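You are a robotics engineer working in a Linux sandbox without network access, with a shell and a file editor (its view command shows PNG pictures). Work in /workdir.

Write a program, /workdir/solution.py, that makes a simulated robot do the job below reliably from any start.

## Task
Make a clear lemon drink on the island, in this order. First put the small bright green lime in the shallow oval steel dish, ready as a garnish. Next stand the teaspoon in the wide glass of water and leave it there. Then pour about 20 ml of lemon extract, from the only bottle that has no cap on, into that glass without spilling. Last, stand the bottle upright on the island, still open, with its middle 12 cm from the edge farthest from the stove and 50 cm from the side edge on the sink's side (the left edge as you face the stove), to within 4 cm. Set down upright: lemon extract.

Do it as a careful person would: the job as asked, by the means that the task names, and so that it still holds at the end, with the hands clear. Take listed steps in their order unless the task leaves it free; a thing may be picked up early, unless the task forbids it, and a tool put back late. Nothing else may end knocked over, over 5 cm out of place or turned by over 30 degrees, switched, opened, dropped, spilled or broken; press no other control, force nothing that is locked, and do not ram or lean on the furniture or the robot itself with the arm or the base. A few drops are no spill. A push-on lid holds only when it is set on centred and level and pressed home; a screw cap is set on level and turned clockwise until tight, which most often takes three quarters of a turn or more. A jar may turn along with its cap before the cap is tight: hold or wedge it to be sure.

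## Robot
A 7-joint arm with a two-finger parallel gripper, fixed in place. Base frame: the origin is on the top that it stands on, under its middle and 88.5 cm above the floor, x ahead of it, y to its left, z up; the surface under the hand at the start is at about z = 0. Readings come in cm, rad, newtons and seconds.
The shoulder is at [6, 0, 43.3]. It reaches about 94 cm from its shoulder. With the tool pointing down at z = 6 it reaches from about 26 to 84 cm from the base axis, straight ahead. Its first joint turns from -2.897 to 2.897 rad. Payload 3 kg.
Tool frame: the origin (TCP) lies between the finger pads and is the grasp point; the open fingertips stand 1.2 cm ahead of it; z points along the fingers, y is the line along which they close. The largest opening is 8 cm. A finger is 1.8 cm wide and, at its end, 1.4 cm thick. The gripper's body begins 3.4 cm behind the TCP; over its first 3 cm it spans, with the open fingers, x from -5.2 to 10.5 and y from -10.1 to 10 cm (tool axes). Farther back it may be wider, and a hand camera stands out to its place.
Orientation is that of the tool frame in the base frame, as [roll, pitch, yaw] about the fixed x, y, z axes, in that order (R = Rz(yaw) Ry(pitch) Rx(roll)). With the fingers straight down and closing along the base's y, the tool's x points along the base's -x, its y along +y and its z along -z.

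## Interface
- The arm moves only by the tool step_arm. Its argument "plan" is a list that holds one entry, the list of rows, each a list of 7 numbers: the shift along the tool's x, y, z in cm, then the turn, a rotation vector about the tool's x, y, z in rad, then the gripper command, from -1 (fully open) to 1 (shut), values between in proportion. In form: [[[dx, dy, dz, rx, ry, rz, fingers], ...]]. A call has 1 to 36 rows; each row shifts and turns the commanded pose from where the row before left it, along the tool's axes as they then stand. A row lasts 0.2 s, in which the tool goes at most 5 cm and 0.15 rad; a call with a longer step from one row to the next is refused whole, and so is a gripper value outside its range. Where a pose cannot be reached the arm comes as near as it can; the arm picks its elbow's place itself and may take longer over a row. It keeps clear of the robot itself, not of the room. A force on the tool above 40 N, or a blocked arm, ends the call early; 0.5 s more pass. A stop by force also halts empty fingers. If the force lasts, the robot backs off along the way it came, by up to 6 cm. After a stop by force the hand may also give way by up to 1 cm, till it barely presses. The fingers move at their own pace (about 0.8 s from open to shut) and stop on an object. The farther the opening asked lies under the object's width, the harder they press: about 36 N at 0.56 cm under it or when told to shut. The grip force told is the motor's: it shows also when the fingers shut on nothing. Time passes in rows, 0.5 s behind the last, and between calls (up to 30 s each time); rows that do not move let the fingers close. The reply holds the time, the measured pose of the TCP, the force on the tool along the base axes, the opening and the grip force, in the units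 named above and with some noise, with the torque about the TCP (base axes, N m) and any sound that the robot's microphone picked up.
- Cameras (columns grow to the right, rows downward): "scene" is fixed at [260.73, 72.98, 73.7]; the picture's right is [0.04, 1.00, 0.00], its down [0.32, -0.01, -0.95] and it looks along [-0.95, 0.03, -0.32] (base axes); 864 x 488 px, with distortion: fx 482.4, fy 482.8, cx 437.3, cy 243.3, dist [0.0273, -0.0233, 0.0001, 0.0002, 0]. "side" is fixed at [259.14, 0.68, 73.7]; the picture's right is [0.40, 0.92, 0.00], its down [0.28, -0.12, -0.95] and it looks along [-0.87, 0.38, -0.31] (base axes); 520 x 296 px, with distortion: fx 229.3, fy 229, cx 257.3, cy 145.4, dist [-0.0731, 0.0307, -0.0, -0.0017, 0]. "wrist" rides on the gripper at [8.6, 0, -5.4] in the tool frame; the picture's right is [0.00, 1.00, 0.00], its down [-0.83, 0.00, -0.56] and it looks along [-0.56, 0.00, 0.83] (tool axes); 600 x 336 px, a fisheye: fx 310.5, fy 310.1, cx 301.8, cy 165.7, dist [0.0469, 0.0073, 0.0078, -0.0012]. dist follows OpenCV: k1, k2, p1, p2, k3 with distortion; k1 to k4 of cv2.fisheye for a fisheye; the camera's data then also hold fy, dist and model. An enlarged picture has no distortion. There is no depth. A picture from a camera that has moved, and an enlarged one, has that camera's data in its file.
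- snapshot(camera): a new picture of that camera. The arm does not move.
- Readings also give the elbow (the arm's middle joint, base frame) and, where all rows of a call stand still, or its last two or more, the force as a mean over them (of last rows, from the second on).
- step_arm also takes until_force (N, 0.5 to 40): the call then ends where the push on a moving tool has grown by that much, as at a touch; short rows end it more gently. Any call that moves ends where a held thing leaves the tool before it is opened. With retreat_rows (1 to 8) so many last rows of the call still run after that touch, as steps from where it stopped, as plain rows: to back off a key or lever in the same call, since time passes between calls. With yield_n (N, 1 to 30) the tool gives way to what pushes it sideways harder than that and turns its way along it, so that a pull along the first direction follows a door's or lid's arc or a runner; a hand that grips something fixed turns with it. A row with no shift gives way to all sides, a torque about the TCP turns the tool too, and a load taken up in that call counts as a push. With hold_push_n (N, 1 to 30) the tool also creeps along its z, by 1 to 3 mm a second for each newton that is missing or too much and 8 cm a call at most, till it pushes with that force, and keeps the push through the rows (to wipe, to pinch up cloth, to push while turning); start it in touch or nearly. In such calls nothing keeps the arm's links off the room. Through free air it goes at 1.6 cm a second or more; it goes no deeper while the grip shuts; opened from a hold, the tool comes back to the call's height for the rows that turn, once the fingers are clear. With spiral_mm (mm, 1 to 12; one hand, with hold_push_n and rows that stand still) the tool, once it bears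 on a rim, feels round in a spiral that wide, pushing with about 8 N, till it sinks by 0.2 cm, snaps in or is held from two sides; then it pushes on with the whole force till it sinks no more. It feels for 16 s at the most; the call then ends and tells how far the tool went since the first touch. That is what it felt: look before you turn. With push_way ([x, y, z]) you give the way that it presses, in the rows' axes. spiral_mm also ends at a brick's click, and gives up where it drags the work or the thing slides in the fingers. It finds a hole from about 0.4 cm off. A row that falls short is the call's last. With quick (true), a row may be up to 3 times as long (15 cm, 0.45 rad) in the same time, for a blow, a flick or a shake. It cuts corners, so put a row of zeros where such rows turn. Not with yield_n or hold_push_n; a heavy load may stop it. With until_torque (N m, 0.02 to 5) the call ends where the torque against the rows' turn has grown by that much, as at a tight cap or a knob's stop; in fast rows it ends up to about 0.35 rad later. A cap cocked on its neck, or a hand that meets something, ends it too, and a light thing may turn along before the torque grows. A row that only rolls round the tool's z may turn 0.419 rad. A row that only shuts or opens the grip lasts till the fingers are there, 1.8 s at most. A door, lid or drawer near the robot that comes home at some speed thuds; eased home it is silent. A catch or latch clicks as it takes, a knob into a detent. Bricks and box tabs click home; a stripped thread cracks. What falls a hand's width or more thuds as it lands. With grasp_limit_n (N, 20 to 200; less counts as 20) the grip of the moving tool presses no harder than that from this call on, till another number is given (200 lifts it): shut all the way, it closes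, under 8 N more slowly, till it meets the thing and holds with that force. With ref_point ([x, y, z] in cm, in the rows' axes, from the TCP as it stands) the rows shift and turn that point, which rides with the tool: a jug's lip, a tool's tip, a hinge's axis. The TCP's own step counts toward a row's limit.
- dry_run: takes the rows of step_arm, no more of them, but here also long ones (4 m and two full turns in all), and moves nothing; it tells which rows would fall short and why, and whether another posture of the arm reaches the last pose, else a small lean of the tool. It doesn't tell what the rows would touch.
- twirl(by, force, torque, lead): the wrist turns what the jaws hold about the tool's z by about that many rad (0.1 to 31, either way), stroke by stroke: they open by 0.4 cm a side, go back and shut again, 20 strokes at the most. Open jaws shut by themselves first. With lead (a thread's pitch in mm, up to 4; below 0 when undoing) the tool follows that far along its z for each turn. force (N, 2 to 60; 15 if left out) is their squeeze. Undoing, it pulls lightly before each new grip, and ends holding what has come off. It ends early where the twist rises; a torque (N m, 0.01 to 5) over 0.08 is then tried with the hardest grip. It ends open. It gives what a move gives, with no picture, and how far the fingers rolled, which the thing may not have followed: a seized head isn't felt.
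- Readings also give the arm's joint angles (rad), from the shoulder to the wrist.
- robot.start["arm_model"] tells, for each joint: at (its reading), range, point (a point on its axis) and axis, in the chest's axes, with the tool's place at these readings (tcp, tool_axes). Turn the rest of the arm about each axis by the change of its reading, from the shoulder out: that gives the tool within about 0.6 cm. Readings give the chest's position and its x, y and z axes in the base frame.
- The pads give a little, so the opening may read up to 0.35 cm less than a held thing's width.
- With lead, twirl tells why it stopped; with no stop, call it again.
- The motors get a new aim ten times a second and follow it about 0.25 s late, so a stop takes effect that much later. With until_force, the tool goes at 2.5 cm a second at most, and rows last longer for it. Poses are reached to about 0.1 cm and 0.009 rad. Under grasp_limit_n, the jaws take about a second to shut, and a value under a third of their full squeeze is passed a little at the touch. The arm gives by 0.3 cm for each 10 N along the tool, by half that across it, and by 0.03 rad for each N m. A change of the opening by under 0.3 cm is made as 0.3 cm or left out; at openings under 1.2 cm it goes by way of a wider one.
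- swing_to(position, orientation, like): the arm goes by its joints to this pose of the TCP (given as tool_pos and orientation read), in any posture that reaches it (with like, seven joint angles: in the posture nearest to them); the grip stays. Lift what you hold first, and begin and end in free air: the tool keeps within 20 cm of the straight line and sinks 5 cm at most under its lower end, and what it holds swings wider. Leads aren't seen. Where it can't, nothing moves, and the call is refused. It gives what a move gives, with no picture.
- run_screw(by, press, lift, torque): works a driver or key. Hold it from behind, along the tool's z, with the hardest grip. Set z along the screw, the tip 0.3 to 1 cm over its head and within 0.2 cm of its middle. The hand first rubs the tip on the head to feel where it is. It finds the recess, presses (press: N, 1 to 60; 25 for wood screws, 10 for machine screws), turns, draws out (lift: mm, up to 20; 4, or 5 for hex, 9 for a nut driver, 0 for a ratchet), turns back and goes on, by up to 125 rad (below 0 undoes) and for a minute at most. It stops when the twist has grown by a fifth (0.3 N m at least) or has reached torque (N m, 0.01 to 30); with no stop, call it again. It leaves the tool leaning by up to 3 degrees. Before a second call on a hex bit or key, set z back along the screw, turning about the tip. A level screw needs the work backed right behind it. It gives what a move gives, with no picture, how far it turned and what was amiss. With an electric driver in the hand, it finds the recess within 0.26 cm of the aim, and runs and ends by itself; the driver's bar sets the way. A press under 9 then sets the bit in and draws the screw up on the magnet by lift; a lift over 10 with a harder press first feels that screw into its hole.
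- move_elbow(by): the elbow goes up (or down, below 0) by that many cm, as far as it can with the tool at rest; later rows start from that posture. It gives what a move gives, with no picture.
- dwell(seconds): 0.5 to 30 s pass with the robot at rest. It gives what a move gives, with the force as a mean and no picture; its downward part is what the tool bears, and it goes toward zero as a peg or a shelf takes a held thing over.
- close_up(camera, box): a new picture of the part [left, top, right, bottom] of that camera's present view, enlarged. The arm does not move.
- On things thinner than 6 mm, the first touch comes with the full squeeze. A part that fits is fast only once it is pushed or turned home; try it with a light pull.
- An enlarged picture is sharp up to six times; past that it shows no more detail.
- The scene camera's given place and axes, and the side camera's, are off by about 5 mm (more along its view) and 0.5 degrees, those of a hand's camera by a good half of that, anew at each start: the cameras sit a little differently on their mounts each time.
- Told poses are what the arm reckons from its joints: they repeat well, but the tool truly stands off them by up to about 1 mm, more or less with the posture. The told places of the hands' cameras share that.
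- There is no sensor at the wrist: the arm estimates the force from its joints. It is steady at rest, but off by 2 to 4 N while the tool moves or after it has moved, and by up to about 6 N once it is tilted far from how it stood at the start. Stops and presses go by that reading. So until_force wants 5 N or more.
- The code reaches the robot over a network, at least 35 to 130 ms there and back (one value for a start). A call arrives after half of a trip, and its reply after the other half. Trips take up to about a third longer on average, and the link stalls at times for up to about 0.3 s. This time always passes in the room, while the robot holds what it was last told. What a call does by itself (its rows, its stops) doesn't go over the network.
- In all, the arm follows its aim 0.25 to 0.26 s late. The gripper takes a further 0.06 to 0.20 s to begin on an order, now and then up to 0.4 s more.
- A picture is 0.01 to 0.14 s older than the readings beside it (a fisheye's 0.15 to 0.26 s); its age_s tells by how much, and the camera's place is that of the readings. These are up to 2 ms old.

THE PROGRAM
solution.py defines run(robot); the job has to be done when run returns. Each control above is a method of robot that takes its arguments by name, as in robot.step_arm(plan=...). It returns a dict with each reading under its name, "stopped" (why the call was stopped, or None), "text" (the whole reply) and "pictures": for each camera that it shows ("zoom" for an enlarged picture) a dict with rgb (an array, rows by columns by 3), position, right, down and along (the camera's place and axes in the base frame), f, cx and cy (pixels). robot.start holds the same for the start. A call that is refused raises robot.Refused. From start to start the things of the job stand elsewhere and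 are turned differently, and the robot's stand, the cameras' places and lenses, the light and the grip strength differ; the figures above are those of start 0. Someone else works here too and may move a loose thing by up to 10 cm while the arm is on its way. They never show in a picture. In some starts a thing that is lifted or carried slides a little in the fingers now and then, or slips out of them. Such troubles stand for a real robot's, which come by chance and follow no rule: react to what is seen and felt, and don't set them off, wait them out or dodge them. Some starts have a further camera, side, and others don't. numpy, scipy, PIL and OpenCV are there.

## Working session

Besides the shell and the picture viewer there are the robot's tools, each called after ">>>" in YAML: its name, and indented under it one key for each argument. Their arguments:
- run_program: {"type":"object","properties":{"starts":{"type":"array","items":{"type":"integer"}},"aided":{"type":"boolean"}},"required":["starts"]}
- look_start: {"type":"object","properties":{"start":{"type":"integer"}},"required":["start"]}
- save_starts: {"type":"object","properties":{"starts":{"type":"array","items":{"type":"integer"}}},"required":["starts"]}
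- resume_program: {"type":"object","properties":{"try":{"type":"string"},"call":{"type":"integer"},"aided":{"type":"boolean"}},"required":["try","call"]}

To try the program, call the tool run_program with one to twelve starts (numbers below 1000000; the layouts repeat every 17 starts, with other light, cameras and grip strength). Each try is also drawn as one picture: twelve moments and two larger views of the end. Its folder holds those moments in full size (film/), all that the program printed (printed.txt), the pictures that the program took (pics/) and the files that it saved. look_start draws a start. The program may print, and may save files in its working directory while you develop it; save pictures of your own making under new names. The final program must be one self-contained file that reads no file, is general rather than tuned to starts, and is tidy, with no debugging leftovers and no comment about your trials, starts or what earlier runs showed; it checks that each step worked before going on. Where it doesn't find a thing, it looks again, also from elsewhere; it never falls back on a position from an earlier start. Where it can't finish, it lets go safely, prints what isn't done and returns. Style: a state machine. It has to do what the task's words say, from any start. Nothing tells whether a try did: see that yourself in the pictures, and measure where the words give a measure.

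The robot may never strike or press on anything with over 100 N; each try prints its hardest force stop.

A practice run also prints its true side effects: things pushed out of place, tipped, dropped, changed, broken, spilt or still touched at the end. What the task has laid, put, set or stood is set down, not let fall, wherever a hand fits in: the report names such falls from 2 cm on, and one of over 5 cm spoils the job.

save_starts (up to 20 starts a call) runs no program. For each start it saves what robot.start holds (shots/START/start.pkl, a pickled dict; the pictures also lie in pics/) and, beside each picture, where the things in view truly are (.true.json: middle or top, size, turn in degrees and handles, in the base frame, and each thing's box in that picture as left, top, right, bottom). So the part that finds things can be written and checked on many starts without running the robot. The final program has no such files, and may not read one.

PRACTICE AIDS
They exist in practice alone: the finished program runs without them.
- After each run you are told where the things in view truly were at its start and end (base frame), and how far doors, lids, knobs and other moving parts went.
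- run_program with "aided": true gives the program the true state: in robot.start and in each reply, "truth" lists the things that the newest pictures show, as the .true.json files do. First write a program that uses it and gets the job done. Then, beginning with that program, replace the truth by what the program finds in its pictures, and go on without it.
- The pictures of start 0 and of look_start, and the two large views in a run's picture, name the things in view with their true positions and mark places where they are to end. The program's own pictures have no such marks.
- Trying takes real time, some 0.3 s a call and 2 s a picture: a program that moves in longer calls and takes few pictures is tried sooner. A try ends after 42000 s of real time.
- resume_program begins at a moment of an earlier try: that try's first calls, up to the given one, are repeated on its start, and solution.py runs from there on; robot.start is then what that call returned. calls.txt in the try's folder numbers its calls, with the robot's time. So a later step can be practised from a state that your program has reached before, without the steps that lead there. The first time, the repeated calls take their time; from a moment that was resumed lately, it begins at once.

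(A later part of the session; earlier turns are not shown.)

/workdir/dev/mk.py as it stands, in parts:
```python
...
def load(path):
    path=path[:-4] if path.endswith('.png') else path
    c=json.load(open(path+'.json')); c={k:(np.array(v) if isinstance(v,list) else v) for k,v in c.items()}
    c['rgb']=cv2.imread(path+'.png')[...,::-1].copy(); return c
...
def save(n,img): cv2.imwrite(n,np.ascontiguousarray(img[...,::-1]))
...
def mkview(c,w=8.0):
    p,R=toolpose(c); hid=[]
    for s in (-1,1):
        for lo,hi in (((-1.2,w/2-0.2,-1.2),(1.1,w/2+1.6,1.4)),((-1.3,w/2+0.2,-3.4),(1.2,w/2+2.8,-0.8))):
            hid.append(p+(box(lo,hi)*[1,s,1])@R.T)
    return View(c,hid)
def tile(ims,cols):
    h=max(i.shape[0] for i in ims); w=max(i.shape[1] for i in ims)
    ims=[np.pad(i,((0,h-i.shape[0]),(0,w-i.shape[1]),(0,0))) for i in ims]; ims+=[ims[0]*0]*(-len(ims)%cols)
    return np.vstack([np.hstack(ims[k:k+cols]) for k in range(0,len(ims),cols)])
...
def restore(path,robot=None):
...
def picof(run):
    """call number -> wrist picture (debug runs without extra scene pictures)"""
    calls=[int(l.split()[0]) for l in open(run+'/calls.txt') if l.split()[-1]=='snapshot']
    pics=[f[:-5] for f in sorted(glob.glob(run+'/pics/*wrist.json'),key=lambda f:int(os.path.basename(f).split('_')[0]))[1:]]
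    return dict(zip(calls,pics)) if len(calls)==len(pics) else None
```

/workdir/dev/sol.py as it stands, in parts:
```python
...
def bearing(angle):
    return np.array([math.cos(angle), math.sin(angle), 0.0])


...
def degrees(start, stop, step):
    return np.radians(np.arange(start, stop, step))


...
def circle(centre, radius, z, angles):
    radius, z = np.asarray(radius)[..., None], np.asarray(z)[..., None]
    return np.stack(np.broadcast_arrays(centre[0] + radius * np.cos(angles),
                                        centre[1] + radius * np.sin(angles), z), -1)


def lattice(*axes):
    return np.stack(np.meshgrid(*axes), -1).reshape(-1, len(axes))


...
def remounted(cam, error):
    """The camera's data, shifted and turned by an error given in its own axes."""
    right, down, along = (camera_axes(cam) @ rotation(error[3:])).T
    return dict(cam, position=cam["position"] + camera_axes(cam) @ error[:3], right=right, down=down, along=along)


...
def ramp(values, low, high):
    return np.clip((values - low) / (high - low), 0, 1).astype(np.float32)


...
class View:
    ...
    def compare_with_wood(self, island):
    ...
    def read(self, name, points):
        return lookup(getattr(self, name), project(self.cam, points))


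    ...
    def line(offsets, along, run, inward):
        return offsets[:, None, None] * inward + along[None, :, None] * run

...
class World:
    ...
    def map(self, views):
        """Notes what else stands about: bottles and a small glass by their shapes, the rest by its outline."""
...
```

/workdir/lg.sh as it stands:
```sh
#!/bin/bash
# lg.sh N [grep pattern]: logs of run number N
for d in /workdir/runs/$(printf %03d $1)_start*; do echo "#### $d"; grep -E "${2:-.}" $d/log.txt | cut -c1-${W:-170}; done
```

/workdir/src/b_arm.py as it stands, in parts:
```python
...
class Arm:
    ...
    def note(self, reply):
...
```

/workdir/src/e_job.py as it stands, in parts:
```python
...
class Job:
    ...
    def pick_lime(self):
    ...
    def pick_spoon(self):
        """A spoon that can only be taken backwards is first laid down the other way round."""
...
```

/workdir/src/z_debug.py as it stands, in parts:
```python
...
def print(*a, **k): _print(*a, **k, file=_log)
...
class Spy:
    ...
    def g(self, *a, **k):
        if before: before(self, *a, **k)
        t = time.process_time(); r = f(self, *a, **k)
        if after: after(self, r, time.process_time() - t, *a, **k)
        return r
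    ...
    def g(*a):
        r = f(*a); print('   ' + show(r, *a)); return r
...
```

>>> run_program:
  starts: [81,56,57,58,60,61]
  aided: true

```text
start 81: the program ran to its end; ended at 899 s after 605 calls; force stops 1, the hardest at 76 N; side effects: none; picture: runs/023_start81/film.png
truly, at the start (base frame, cm): lime middle [15.8, -60.7, 2.3], turned 96.0 degrees; steel spoon rest middle [54.5, -65.1, 0.9], turned 128.0 degrees; teaspoon middle [78.8, -32.5, 0.7], turned -32.0 degrees; glass top [29.4, -67.2, 0.9], turned 86.0 degrees; two-tier wire stand middle [164.2, 146.5, 18.1], turned 0.0 degrees; lemon extract bottle middle [7.7, -72.7, 5.4], turned -119.0 degrees; tasting glass middle [29.4, -67.2, 4.6], turned 86.0 degrees; island top top [48.1, -27.5, 0.0], turned 0.0 degrees; avocado middle [42.6, -9.5, 6.4], turned 0.0 degrees; avocado middle [41.1, -24.0, 6.0], turned 0.0 degrees; avocado middle [50.6, -10.5, 6.2], turned 0.0 degrees; avocado middle [48.5, -17.1, 5.3], turned 0.0 degrees; orange middle [35.8, -6.2, 6.0], turned 0.0 degrees; avocado middle [35.7, -28.3, 5.7], turned 0.0 degrees; avocado middle [57.7, -19.4, 6.0], turned 0.0 degrees; orange middle [54.4, -4.1, 6.0], turned 0.0 degrees
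truly, at the end (base frame, cm): lime middle [55.5, -66.0, 2.8], turned 126.0 degrees; steel spoon rest middle [54.5, -65.1, 0.9], turned 128.0 degrees; teaspoon middle [81.1, -31.0, 0.7], turned 6.0 degrees; glass top [29.4, -67.2, 0.9], turned 86.0 degrees; two-tier wire stand middle [164.2, 146.5, 18.1], turned 0.0 degrees; lemon extract bottle middle [7.7, -72.7, 5.4], turned -119.0 degrees; tasting glass middle [29.4, -67.2, 4.6], turned 86.0 degrees; orange concentrate bottle cap middle [84.0, -46.5, 10.3], turned 10.0 degrees; avocado middle [62.9, -29.8, 5.6], turned 0.0 degrees; banana concentrate bottle cap middle [92.5, -47.0, 10.3], turned -6.0 degrees; small measuring glass middle [73.5, -45.0, 2.8], turned 0.0 degrees; orange concentrate bottle middle [84.0, -46.5, 5.4], turned 10.0 degrees; split tomato middle [78.4, -14.5, 2.8], turned 6.0 degrees; avocado middle [57.7, -19.4, 6.0], turned 0.0 degrees; banana concentrate bottle middle [92.5, -47.0, 5.4], turned -6.0 degrees; avocado middle [52.2, -29.0, 5.6], turned 0.0 degrees
truly, parts that move: left island drawer slides from 0 (shut) to 380 (open) mm: 0 at the start, 0 to 0 on the way, 0 at the end; right island drawer slides from 0 (shut) to 380 (open) mm: 0 at the start, 0 to 0 on the way, 0 at the end
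END [0] {'survey': 13, 'pick_spoon': 12, 'clear_hand': 11}

start 56: the program ran to its end; ended at 334 s after 196 calls; force stops 0; side effects: none; picture: runs/023_start56/film.png
truly, at the start (base frame, cm): lime middle [17.6, -16.6, 2.3], turned -9.0 degrees; steel spoon rest middle [80.6, -40.4, 0.9], turned 42.0 degrees; teaspoon middle [46.9, -36.7, 0.7], turned -173.0 degrees; glass top [17.3, -41.8, 0.9], turned -142.0 degrees; two-tier wire stand middle [164.2, 166.5, 18.1], turned 0.0 degrees; lemon extract bottle middle [5.6, -49.5, 5.4], turned 93.0 degrees; tasting glass middle [17.3, -41.8, 4.6], turned -142.0 degrees; island top top [48.1, -7.5, 0.0], turned 0.0 degrees; avocado middle [41.1, -4.0, 6.0], turned 0.0 degrees; avocado middle [52.2, -9.0, 5.6], turned 0.0 degrees; avocado middle [35.7, -8.3, 5.7], turned 0.0 degrees; avocado middle [48.5, 2.9, 5.3], turned 0.0 degrees; avocado middle [57.7, 0.6, 6.0], turned 0.0 degrees; avocado middle [50.6, 9.5, 6.2], turned 0.0 degrees; avocado middle [42.6, 10.5, 6.4], turned 0.0 degrees; avocado middle [62.9, -9.8, 5.6], turned 0.0 degrees
truly, at the end (base frame, cm): lime middle [79.9, -40.0, 2.7], turned -158.0 degrees; steel spoon rest middle [80.6, -40.4, 0.9], turned 41.0 degrees; teaspoon middle [18.3, -41.0, 6.6], turned -138.0 degrees; glass top [17.3, -41.8, 0.9], turned -142.0 degrees; two-tier wire stand middle [164.2, 166.5, 18.1], turned 0.0 degrees; lemon extract bottle middle [37.8, -44.2, 5.4], turned 132.0 degrees; tasting glass middle [17.3, -41.8, 4.6], turned -142.0 degrees; island top top [48.1, -7.5, 0.0], turned 0.0 degrees; vanilla extract bottle cap middle [10.5, -26.2, 10.3], turned -3.0 degrees; vanilla extract bottle middle [10.5, -26.2, 5.4],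 turned -3.0 degrees; mint extract bottle cap middle [2.5, -27.0, 10.3], turned 6.0 degrees; lemon extract bottle cap middle [-5.0, -45.0, 0.7], turned 0.0 degrees; mint extract bottle middle [2.5, -27.0, 5.4], turned 6.0 degrees
END [0, 1, 2, 3] {}

start 57: the program ran to its end; ended at 354 s after 202 calls; force stops 0; side effects: none; picture: runs/023_start57/film.png
truly, at the start (base frame, cm): lime middle [36.6, -49.6, 2.3], turned -21.0 degrees; steel spoon rest middle [75.3, -44.8, 0.9], turned -132.0 degrees; teaspoon middle [48.4, -27.9, 0.7], turned -129.0 degrees; glass top [17.6, -40.3, 0.9], turned -98.0 degrees; two-tier wire stand middle [164.2, 166.5, 18.1], turned 0.0 degrees; lemon extract bottle middle [2.9, -46.9, 5.4], turned 84.0 degrees; tasting glass middle [17.6, -40.3, 4.6], turned -98.0 degrees; lemon extract bottle cap middle [-5.0, -45.0, 0.7], turned 0.0 degrees; mint extract bottle cap middle [2.5, -27.0, 10.3], turned 6.0 degrees; vanilla extract bottle cap middle [10.5, -26.2, 10.3], turned -3.0 degrees; mint extract bottle middle [2.5, -27.0, 5.4], turned 6.0 degrees; vanilla extract bottle middle [10.5, -26.2, 5.4], turned -3.0 degrees
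truly, at the end (base frame, cm): lime middle [76.5, -44.9, 2.7], turned -174.0 degrees; steel spoon rest middle [75.3, -44.8, 0.9], turned -131.0 degrees; teaspoon middle [16.6, -39.5, 6.6], turned -46.0 degrees; glass top [17.6, -40.3, 0.9], turned -97.0 degrees; two-tier wire stand middle [164.2, 166.5, 18.1], turned 0.0 degrees; lemon extract bottle middle [37.8, -44.0, 5.4], turned 115.0 degrees; tasting glass middle [17.6, -40.3, 4.6], turned -97.0 degrees; island top top [48.1, -7.5, 0.0], turned 0.0 degrees; vanilla extract bottle cap middle [10.5, -26.2, 10.3], turned -3.0 degrees; vanilla extract bottle middle [10.5, -26.2, 5.4], turned -3.0 degrees; mint extract bottle cap middle [2.5, -27.0, 10.3], turned 6.0 degrees; lemon extract bottle cap middle [-5.0, -45.0, 0.7], turned 0.0 degrees; mint extract bottle middle [2.5, -27.0, 5.4], turned 6.0 degrees
truly, parts that move: left island drawer slides from 0 (shut) to 380 (open) mm: 0 at the start, 0 to 0 on the way, 0 at the end; right island drawer slides from 0 (shut) to 380 (open) mm: 0 at the start, 0 to 0 on the way, 0 at the end
END [0, 1, 2, 3] {}

start 58: the program ran to its end; ended at 350 s after 198 calls; force stops 0; side effects: none; picture: runs/023_start58/film.png
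truly, at the start (base frame, cm): lime middle [32.2, -51.5, 2.3], turned -175.0 degrees; steel spoon rest middle [53.2, -62.4, 0.9], turned 131.0 degrees; teaspoon middle [52.2, -47.4, 0.7], turned -157.0 degrees; glass top [23.9, -67.9, 0.9], turned -130.0 degrees; two-tier wire stand middle [164.2, 146.5, 18.1], turned 0.0 degrees; lemon extract bottle middle [7.4, -65.0, 5.4], turned -42.0 degrees; tasting glass middle [23.9, -67.9, 4.6], turned -130.0 degrees; island top top [48.1, -27.5, 0.0], turned 0.0 degrees; mint extract bottle cap middle [2.5, -47.0, 10.3], turned 6.0 degrees; vanilla extract bottle cap middle [10.5, -46.2, 10.3], turned -3.0 degrees; mint extract bottle middle [2.5, -47.0, 5.4], turned 6.0 degrees; vanilla extract bottle middle [10.5, -46.2, 5.4], turned -3.0 degrees; lemon extract bottle cap middle [-5.0, -65.0, 0.7], turned 0.0 degrees
truly, at the end (base frame, cm): lime middle [54.1, -62.1, 2.7], turned -168.0 degrees; steel spoon rest middle [53.2, -62.4, 0.9], turned 131.0 degrees; teaspoon middle [22.8, -68.5, 6.6], turned 28.0 degrees; glass top [23.9, -67.9, 0.9], turned -130.0 degrees; two-tier wire stand middle [164.2, 146.5, 18.1], turned 0.0 degrees; lemon extract bottle middle [37.8, -64.0, 5.4], turned -127.0 degrees; tasting glass middle [23.9, -67.9, 4.6], turned -130.0 degrees; avocado middle [35.7, -28.3, 5.7], turned 0.0 degrees; avocado middle [52.2, -29.0, 5.6], turned 0.0 degrees; avocado middle [41.1, -24.0, 6.0], turned 0.0 degrees; vanilla extract bottle cap middle [10.5, -46.2, 10.3], turned -3.0 degrees; avocado middle [62.9, -29.8, 5.6], turned 0.0 degrees; vanilla extract bottle middle [10.5, -46.2, 5.4], turned -3.0 degrees; avocado middle [48.5, -17.1, 5.3], turned 0.0 degrees; small measuring glass middle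 [73.5, -45.0, 2.8], turned 0.0 degrees; avocado middle [57.7, -19.4, 6.0], turned 0.0 degrees
END [0, 1, 2, 3] {}

start 60: the program ran to its end; ended at 358 s after 204 calls; force stops 0; side effects: none; picture: runs/023_start60/film.png
truly, at the start (base frame, cm): lime middle [28.5, -38.4, 2.3], turned -97.0 degrees; steel spoon rest middle [62.0, -58.3, 0.9], turned 94.0 degrees; teaspoon middle [43.6, -57.2, 0.7], turned 99.0 degrees; glass top [28.3, -67.8, 0.9], turned 126.0 degrees; two-tier wire stand middle [164.2, 146.5, 18.1], turned 0.0 degrees; lemon extract bottle middle [3.5, -72.4, 5.4], turned 164.0 degrees; tasting glass middle [28.3, -67.8, 4.6], turned 126.0 degrees; island top top [48.1, -27.5, 0.0], turned 0.0 degrees; avocado middle [42.6, -9.5, 6.4], turned 0.0 degrees; avocado middle [48.5, -17.1, 5.3], turned 0.0 degrees; avocado middle [50.6, -10.5, 6.2], turned 0.0 degrees; avocado middle [41.1, -24.0, 6.0], turned 0.0 degrees; avocado middle [57.7, -19.4, 6.0], turned 0.0 degrees; orange middle [35.8, -6.2, 6.0], turned 0.0 degrees; orange middle [54.4, -4.1, 6.0], turned 0.0 degrees; avocado middle [52.2, -29.0, 5.6], turned 0.0 degrees
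truly, at the end (base frame, cm): lime middle [63.6, -59.4, 2.8], turned -68.0 degrees; steel spoon rest middle [62.0, -58.3, 0.9], turned 94.0 degrees; teaspoon middle [27.4, -68.6, 6.6], turned 45.0 degrees; glass top [28.3, -67.8, 0.9], turned 126.0 degrees; two-tier wire stand middle [164.2, 146.5, 18.1], turned 0.0 degrees; lemon extract bottle middle [37.8, -64.1, 5.4], turned 111.0 degrees; tasting glass middle [28.3, -67.8, 4.6], turned 126.0 degrees; avocado middle [35.7, -28.3, 5.7], turned 0.0 degrees; avocado middle [52.2, -29.0, 5.6], turned 0.0 degrees; avocado middle [41.1, -24.0, 6.0], turned 0.0 degrees; avocado middle [62.9, -29.8, 5.6], turned 0.0 degrees; vanilla extract bottle cap middle [10.5, -46.2, 10.3], turned -3.0 degrees; vanilla extract bottle middle [10.5, -46.2, 5.4], turned -3.0 degrees; avocado middle [48.5, -17.1, 5.3], turned 0.0 degrees; small measuring glass middle [73.5, -45.0, 2.8], turned 0.0 degrees; avocado middle [57.7, -19.4, 6.0], turned 0.0 degrees
END [0, 1, 2, 3] {}

start 61: the program ran to its end; ended at 478 s after 280 calls; force stops 2, the hardest at 61 N; side effects: none; picture: runs/023_start61/film.png
truly, at the start (base frame, cm): lime middle [21.3, -28.3, 2.3], turned -12.0 degrees; steel spoon rest middle [58.6, -52.7, 0.9], turned 66.0 degrees; teaspoon middle [46.5, -44.4, 0.7], turned -105.0 degrees; glass top [26.3, -57.3, 0.9], turned 58.0 degrees; two-tier wire stand middle [164.2, 146.5, 18.1], turned 0.0 degrees; lemon extract bottle middle [5.6, -66.6, 5.4], turned -71.0 degrees; tasting glass middle [26.3, -57.3, 4.6], turned 58.0 degrees; island top top [48.1, -27.5, 0.0], turned 0.0 degrees; avocado middle [35.7, -28.3, 5.7], turned 0.0 degrees; avocado middle [41.1, -24.0, 6.0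], turned 0.0 degrees; vanilla extract bottle cap middle [10.5, -46.2, 10.3], turned -3.0 degrees; banana bunch middle [21.8, -11.5, 5.0], turned 0.0 degrees; avocado middle [52.2, -29.0, 5.6], turned 0.0 degrees; avocado middle [48.5, -17.1, 5.3], turned 0.0 degrees; avocado middle [42.6, -9.5, 6.4], turned 0.0 degrees; orange middle [35.8, -6.2, 6.0], turned 0.0 degrees
truly, at the end (base frame, cm): lime middle [58.2, -53.0, 2.7], turned -54.0 degrees; steel spoon rest middle [58.6, -52.7, 0.9], turned 66.0 degrees; teaspoon middle [26.9, -56.2, 6.6], turned -121.0 degrees; glass top [26.3, -57.3, 0.9], turned 58.0 degrees; two-tier wire stand middle [164.2, 146.5, 18.1], turned 0.0 degrees; lemon extract bottle middle [38.8, -62.8, 5.4], turned 177.0 degrees; tasting glass middle [26.3, -57.3, 4.6], turned 58.0 degrees; island top top [48.1, -27.5, 0.0], turned 0.0 degrees; avocado middle [52.2, -29.0, 5.6], turned 0.0 degrees; avocado middle [35.7, -28.3, 5.7], turned 0.0 degrees; avocado middle [62.9, -29.8, 5.6], turned 0.0 degrees; avocado middle [41.1, -24.0, 6.0], turned 0.0 degrees; small measuring glass middle [73.5, -45.0, 2.8], turned 0.0 degrees; avocado middle [57.7, -19.4, 6.0], turned 0.0 degrees; avocado middle [48.5, -17.1, 5.3], turned 0.0 degrees; vanilla extract bottle cap middle [10.5, -46.2, 10.3], turned -3.0 degrees
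truly, parts that move: left island drawer slides from 0 (shut) to 380 (open) mm: 0 at the start, 0 to 0 on the way, 0 at the end
END [0, 1, 2, 3] {'survey': 2, 'pick_bottle': 2, 'pour': 2, 'set_aside': 4}
```

```bash
cd /workdir && W=130 ./lg.sh 23 '^[a-z_]+: |^poured|TRUTH.*(lime|dish|glass)|stopped|sound|heard|legs 5 detail \[' | grep -v '^$'
```

```text
#### /workdir/runs/023_start56
      [TRUTH t=136.6 lime: [71.1, -40.2, 12.3] -> [79.9, -40.0, 2.7] yaw -158.0 tilt 0]
poured 19.7 ml
#### /workdir/runs/023_start57
      [TRUTH t=133.1 lime: [67.1, -49.5, 12.7] -> [76.5, -44.9, 2.7] yaw -174.0 tilt 0]
poured 21.0 ml
#### /workdir/runs/023_start58
      [TRUTH t=134.2 lime: [44.1, -62.4, 12.7] -> [54.1, -62.1, 2.7] yaw -168.0 tilt 0]
poured 19.9 ml
#### /workdir/runs/023_start60
      [TRUTH t=131.5 lime: [59.7, -49.2, 12.9] -> [63.6, -59.4, 2.8] yaw -68.0 tilt 23]
poured 19.6 ml
#### /workdir/runs/023_start61
      [TRUTH t=128.8 lime: [49.8, -57.8, 12.0] -> [58.2, -53.0, 2.7] yaw -54.0 tilt 0]
pour: the bottle has slid in the fingers
set_aside: the arm fell short
      [call 163 step_arm stopped: stopped in row 2: the force on the tool passed its limit at 61 N (the readings are from af at [9
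set_aside: stopped in row 2: the force on the tool passed its limit at 61 N (the readings are from after the stop); the commanded 
set_aside: the arm fell short
      [call 169 step_arm stopped: stopped in row 2: the force on the tool passed its limit at 54 N (the readings are from af at [9
set_aside: the bottle slipped out of the fingers
poured 20.0 ml
#### /workdir/runs/023_start81
      [TRUTH t=136.2 lime: [52.1, -56.5, 13.2] -> [55.5, -66.0, 2.8] yaw 126.0 tilt 18]
pick_spoon: the fingers did not shut on the spoon
pick_spoon: no clear way to take the spoon
pick_spoon: no clear way to take the spoon
pick_spoon: no clear way to take the spoon
pick_spoon: no clear way to take the spoon
pick_spoon: no clear way to take the spoon
pick_spoon: no clear way to take the spoon
   plan of 536 cpu 0.2: cost 44.95 gap 0.3 head 2 pitch 48 z 9 twist 0 legs 5 detail [ 269.   40.   48.  201. -347.]
      [call 391 step_arm stopped: stopped in row 12: the force on the tool passed its limit at 76 N (the readings are from a at [8
pick_spoon: stopped in row 12: the force on the tool passed its limit at 76 N (the readings are from after the stop); the commande
   plan of 536 cpu 0.3: cost 40.70 gap 0.5 head 2 pitch 48 z 9 twist 0 legs 5 detail [ 269.   40.   48.  201. -347.]
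pick_spoon: the arm fell short
pick_spoon: the fingers did not shut on the spoon
      [call 552 step_arm stopped: stopped in row 5: the held thing left the tool; the commanded pose is now the measured one at [7
pick_spoon: the spoon slipped out of the fingers
   plan of 536 cpu 0.3: cost 35.07 gap 0.4 head -34 pitch 80 z 11 twist 0 legs 5 detail [-286.  320.   80.  201. -347.]
```

```bash
cd /workdir; sed -n '/== pour/,/== survey/p' runs/023_start61/log.txt | cut -c1-240 | head -32; echo; sed -n '/== pick_spoon/,$p' runs/023_start81/log.txt | grep -vE '^   (lime|dish|glass|bottle|corner)|^== (clear|survey)|no clear way' | cut -c1-240 | awk '!/plan: none/ && !/== pick/' | head -34
```

```text
== pour call 151 t=219.2
   plan of 2016 cpu 0.9: cost 1.57 gap 2.3 head 30 pitch 23 z 11 twist 60 legs 8 detail [30. -4.]
   plan of 756 cpu 0.7: cost 1.18 gap 4.2 head 15 pitch 23 z 12 twist 45 legs 3 detail 15.0
      [held #156 t=226.0 bottle off (own axes) [-0.85 -0.03 -5.17] tilt 0 vs 0 open 2.31]
   sight #156 glass [ 26.2  -57.44] a0 s0.49 err [-0.1  -0.14] 0 shift 0.16
   outline #158 n6 best 0.19 at [-1.   -0.25 -3.5 ] in place 0.09
pour: the bottle has slid in the fingers
== set_aside call 158 t=227.7
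   plan of 6594 cpu 0.7: cost 0.72 gap 1.8 head 20 pitch 23 z 8 twist 5 legs 5 detail Sighting(xy=array([  9.82, -61.56]), angle=np.float64(0.3490658503988659), score=0.0)
set_aside: the arm fell short
== set_aside call 161 t=232.6
   plan of 6192 cpu 1.2: cost 0.73 gap 1.7 head 20 pitch 23 z 8 twist -0 legs 5 detail Sighting(xy=array([  9.72, -61.8 ]), angle=np.float64(0.3490658503988659), score=0.0)
      [call 163 step_arm stopped: stopped in row 2: the force on the tool passed its limit at 61 N (the readings are from af at [9.67, -61.9, 9.67] F [0.6, -0.6, -0.3]]
set_aside: stopped in row 2: the force on the tool passed its limit at 61 N (the readings are from after the stop); the commanded pose is now the measured one
== set_aside call 164 t=236.7
   plan of 6192 cpu 1.2: cost 0.75 gap 1.7 head 0 pitch 23 z 8 twist -20 legs 5 detail Sighting(xy=array([  9.72, -61.89]), angle=np.float64(0.0), score=0.0)
set_aside: the arm fell short
== set_aside call 167 t=241.7
   plan of 6216 cpu 1.3: cost 0.46 gap 2.1 head 0 pitch 23 z 8 twist -0 legs 5 detail Sighting(xy=array([  9.7 , -62.23]), angle=np.float64(0.0), score=0.0)
      [call 169 step_arm stopped: stopped in row 2: the force on the tool passed its limit at 54 N (the readings are from af at [9.6, -62.24, 9.7] F [-0.8, 1.1, 2.5]]
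set_aside: the bottle slipped out of the fingers
== clear_hand call 169 t=244.3
== survey call 171 t=247.3
== pour call 222 t=319.8
   plan of 2112 cpu 1.1: cost 1.27 gap 2.1 head 45 pitch 23 z 11 twist 35 legs 8 detail [45. 11.]
   plan of 792 cpu 0.6: cost 0.90 gap 3.3 head 15 pitch 23 z 11 twist 5 legs 3 detail 15.0
      [held #227 t=324.1 bottle off (own axes) [-0.04 -0.08  0.04] tilt 0 vs 0 open 4.75]
   sight #227 glass [ 26.28 -57.36] a0 s0.49 err [-0.02 -0.06] 0 shift 0.18
   outline #229 n6 best 0.44 at [ 0.   -0.05 -0.05] in place 0.44
   plan of 2016 cpu 0.8: cost 1.23 gap 2.1 head 45 pitch 23 z 11 twist 30 legs 8 detail [45. 11.]
   outline #233 n6 best 0.40 at [-0.05 -0.1   0.1 ] in place 0.40
   outline #235 n3 best 0.78 at [-0.24 -0.08  0.6 ] in place 0.78

   plan of 536 cpu 0.1: cost 1.59 gap 2.3 head -30 pitch 76 z 11 twist 0 legs 4 detail [-206.    0.   76.]
   sight #102 spoon [ 78.76 -32.52] a328 s0.82 err [-0.04 -0.02] 0 shift 0.30
   sight #105 spoon [ 78.6  -32.44] a328 s0.86 err [-0.2   0.06] 0 shift 0.18
   feel short 0.41 at [ 76.06 -30.88   1.39]
pick_spoon: the fingers did not shut on the spoon
      [TRUTH t=173.3 spoon: [78.8, -32.5, 0.7] -> [77.2, -23.2, 0.7] yaw -39.0 tilt 18]
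   spoon [ 77.2 -23.4] a323 s0.66 err [ 0.  -0.2] 2
   spoon [ 77.2 -23.4] a322 s0.66 err [ 0.  -0.2] 1
   spoon [ 77.  -23.2] a323 s0.65 err [-0.2  0. ] 2
   spoon [ 77.  -23.4] a322 s0.66 err [-0.2 -0.2] 1
   spoon [ 77.2 -23.4] a322 s0.64 err [ 0.  -0.2] 1
   spoon [ 77.2 -23.4] a323 s0.66 err [ 0.  -0.2] 2
   spoon [ 77.  -23.4] a322 s0.67 err [-0.2 -0.2] 1
   plan of 536 cpu 0.2: cost 44.95 gap 0.3 head 2 pitch 48 z 9 twist 0 legs 5 detail [ 269.   40.   48.  201. -347.]
   sight #384 spoon [ 77.08 -23.2 ] a321 s0.84 err [-0.12  0.  ] 0 shift 0.32
   sight #387 spoon [ 77.16 -23.36] a321 s0.75 err [-0.04 -0.16] 0 shift 0.18
   feel short 1.78 at [ 80.56 -26.43   3.37]
      [call 391 step_arm stopped: stopped in row 12: the force on the tool passed its limit at 76 N (the readings are from a at [83.7, -31.46, 1.5] F [0.6, 0.2, 2.2]]
pick_spoon: stopped in row 12: the force on the tool passed its limit at 76 N (the readings are from after the stop); the commanded pose is now the measured one
      [TRUTH t=601.2 split tomato: [77.8, -15.6, 2.8] -> [77.9, -15.1, 2.8] yaw 4.0 tilt 7]
   spoon [ 77.  -23.4] a322 s0.65 err [-0.2 -0.2] 1
   plan of 536 cpu 0.3: cost 40.70 gap 0.5 head 2 pitch 48 z 9 twist 0 legs 5 detail [ 269.   40.   48.  201. -347.]
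   sight #436 spoon [ 77.08 -23.2 ] a321 s0.83 err [-0.12  0.  ] 0 shift 0.32
   sight #439 spoon [ 77.16 -23.36] a321 s0.76 err [-0.04 -0.16] 0 shift 0.18
   feel short 1.54 at [ 80.63 -26.37   3.13]
pick_spoon: the arm fell short
      [TRUTH t=665.8 spoon: [77.2, -23.2, 0.7] -> [78.3, -26.6, 0.7] yaw -23.0 tilt 18]
   spoon [ 78.2 -26.6] a338 s0.66 err [-0.1  0. ] 1
   plan of 536 cpu 0.3: cost 9.74 gap 1.4 head 158 pitch 90 z 10 twist 0 legs 4 detail [-57. 180.  90.]
   sight #488 spoon [ 78.16 -26.52] a337 s0.83 err [-0.14  0.08] 0 shift 0.19
      [TRUTH t=721.9 split tomato: [78.1, -15.0, 2.8] -> [86.5, -5.7, 3.0] yaw 0.0 tilt 0]
   sight #491 spoon [ 78.12 -26.44] a337 s0.81 err [-0.18  0.16] 0 shift 0.09
   feel short 0.85 at [ 76.44 -25.73   1.65]
pick_spoon: the fingers did not shut on the spoon
```

```bash
cd /workdir && cat > t51.py <<'E'
import sys; sys.path.insert(0,'dev')
from mk import *
run='runs/023_start81'; P=picof(run)
st=sorted(glob.glob(run+'/state_*pick_spoon.pkl')); print([os.path.basename(f)[6:9] for f in st])
ims=[load(P[k])['rgb'] for k in (384,387)]
for f in (st[1],st[7]):
    j=restore(f); w=j.world; g=w.grid
    m=(g.x[0]>55)&(g.x[0]<103); n=(g.y[:,0]>-52)&(g.y[:,0]<-4)
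    h=w.heights[n][:,m]; im=cv2.applyColorMap(np.uint8(np.clip(h/12,0,1)*255),cv2.COLORMAP_JET)[...,::-1].copy(); im[h==0]=255
    im=cv2.resize(im,None,fx=3.5,fy=3.5,interpolation=cv2.INTER_NEAREST)
    s=w.things['spoon']; u=lambda p:(int((p[0]-55)*7),int((p[1]+52)*7))
    cv2.line(im,u(s.xy-7*bearing(s.angle)[:2]),u(s.xy+7*bearing(s.angle)[:2]),(0,0,0),2); cv2.circle(im,u(s.xy+4.7*bearing(s.angle)[:2]),9,(0,0,0),-1)
    ims.append(im[::-1])
save('/tmp/a.png',tile(ims,2))
E
python3 t51.py
```

```text
['096', '151', '189', '227', '265', '303', '341', '379', '431', '483', '537', '592']
```

View /tmp/a.png

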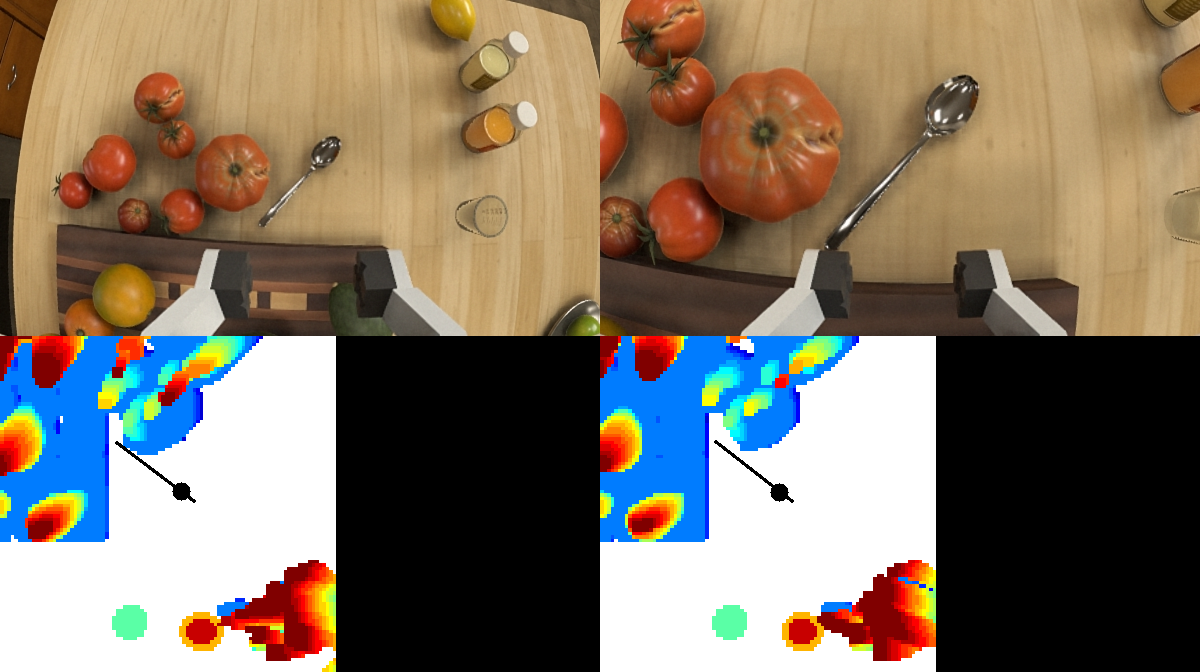

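```bash
cd /workdir
cat > t52.py <<'E'
import sys; sys.path.insert(0,'dev')
from mk import *
for run in ['runs/023_start81','runs/023_start56','runs/023_start57','runs/023_start58','runs/023_start60','runs/023_start61','runs/017_start55','runs/017_start63','runs/017_start67','runs/017_start70','runs/017_start71','runs/020_start66']:
    j=restore(sorted(glob.glob(run+'/state_*pick_lime.pkl'))[0]); isl=j.world.island; y0=isl.corner[1]+48.5
    P=picof(run); ks=[k for k in P if 29<k<68][-8:]
    vs=[mkview(load(P[k])).compare_with_wood(isl) for k in ks]
    T=circle((77.8,y0+11.9),[1.5,2.5,3.2],4.6,degrees(0,360,20)).reshape(-1,3)
    B=np.vstack([np.column_stack([lattice(np.arange(67.5,70,.4),y0+np.arange(-4.5,22,.5)),np.full(7*53,2.3)])])
    o=[]
    for Q in (T,B):
        r=np.concatenate([np.column_stack([v.read(n,Q) for n in ('redder','yellower')]+[v.read('light',Q)+v.read('red',Q)-v.wood_light])[v.read('clear',Q)>.99] for v in vs])
        o.append(' '.join(str(np.percentile(r[:,i],[10,50,90])) for i in range(3)))
    print(run[-2:],'T',o[0],' B',o[1])
E
timeout 560 python3 t52.py
```

```text
81 T [0.15 0.35 0.62] [0.05 0.23 0.36] [-0.32 -0.07  0.07]  B [0.02 0.09 0.12] [-0.18 -0.15 -0.02] [-0.86 -0.71 -0.55]
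56 T [0.19 0.37 0.6 ] [0.04 0.19 0.33] [-0.22  0.    0.13]  B [0.07 0.09 0.11] [-0.19 -0.17 -0.12] [-0.85 -0.64 -0.5 ]
57 T [0.12 0.34 0.63] [0.03 0.2  0.35] [-0.24  0.03  0.14]  B [0.03 0.09 0.12] [-0.18 -0.15 -0.02] [-0.76 -0.57 -0.35]
58 T [0.2  0.36 0.58] [0.1  0.22 0.34] [-0.26 -0.09  0.03]  B [0.04 0.09 0.12] [-0.17 -0.14 -0.03] [-0.87 -0.73 -0.58]
60 T [0.21 0.36 0.58] [0.05 0.18 0.29] [-0.28 -0.06  0.04]  B [0.05 0.09 0.11] [-0.18 -0.16 -0.07] [-0.86 -0.69 -0.57]
61 T [0.21 0.37 0.56] [0.07 0.19 0.31] [-0.22 -0.04  0.07]  B [0.04 0.09 0.11] [-0.18 -0.16 -0.06] [-0.85 -0.7  -0.56]
55 T [0.22 0.36 0.55] [0.1 0.2 0.3] [-0.24 -0.07  0.03]  B [0.05 0.08 0.11] [-0.18 -0.16 -0.05] [-0.93 -0.76 -0.6 ]
63 T [0.18 0.4  0.67] [0.08 0.23 0.39] [-0.26  0.    0.14]  B [0.06 0.09 0.12] [-0.19 -0.16 -0.11] [-0.84 -0.63 -0.49]
67 T [0.16 0.36 0.6 ] [0.04 0.2  0.33] [-0.25  0.03  0.16]  B [0.03 0.09 0.11] [-0.19 -0.17 -0.04] [-0.8  -0.58 -0.41]
70 T [0.2  0.37 0.57] [0.07 0.21 0.32] [-0.18  0.    0.11]  B [0.03 0.1  0.12] [-0.18 -0.15 -0.02] [-0.81 -0.63 -0.45]
71 T [0.18 0.36 0.57] [0.06 0.22 0.33] [-0.26 -0.04  0.08]  B [0.02 0.09 0.12] [-0.19 -0.15 -0.01] [-0.88 -0.71 -0.31]
66 T [0.19 0.37 0.6 ] [0.08 0.2  0.33] [-0.39 -0.14 -0.  ]  B [0.04 0.08 0.11] [-0.2  -0.17 -0.07] [-0.96 -0.78 -0.61]
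```

```bash
cd /workdir && cat > t53.py <<'E'
import sys; sys.path.insert(0,'dev')
from mk import *
ims=[]
for run in ['runs/023_start81','runs/017_start70']:
    j=restore(sorted(glob.glob(run+'/state_*pick_lime.pkl'))[0]); isl=j.world.island; w=j.world
    P=picof(run); ks=[k for k in P if 29<k<68][-12:]
    m=[l for l in open(run+'/log.txt') if 'mount' in l][0].replace('[',' ').replace(']',' ').split()[1:]; m=np.array(m,float); m[3:]=np.radians(m[3:])
    vs=[]
    for k in ks:
        v=mkview(load(P[k])); v.cam=remounted(v.cam,m); vs.append(v.compare_with_wood(isl))
    old=[v.board for v in vs]
    for var in 'ABC':
        for v,b in zip(vs,old):
            v.board={'A':b,'B':b*ramp(v.wood_light-v.light-v.redder,0.35,0.55),'C':ramp(v.redder,0.03,0.08)*ramp(v.redder,0.28,0.2)*ramp(v.yellower,0.15,0.05)}[var]
        w.map(vs); g=w.grid
        h=w.heights[50:140,50:225]; im=cv2.applyColorMap(np.uint8(np.clip(h/12,0,1)*255),cv2.COLORMAP_JET)[...,::-1].copy(); im[h==0]=255
        ims.append(cv2.resize(im,None,fx=2.2,fy=2.2,interpolation=cv2.INTER_NEAREST)[::-1])
save('/tmp/a.png',tile(ims,3))
E
timeout 560 python3 t53.py
```

```text
(no output)
```

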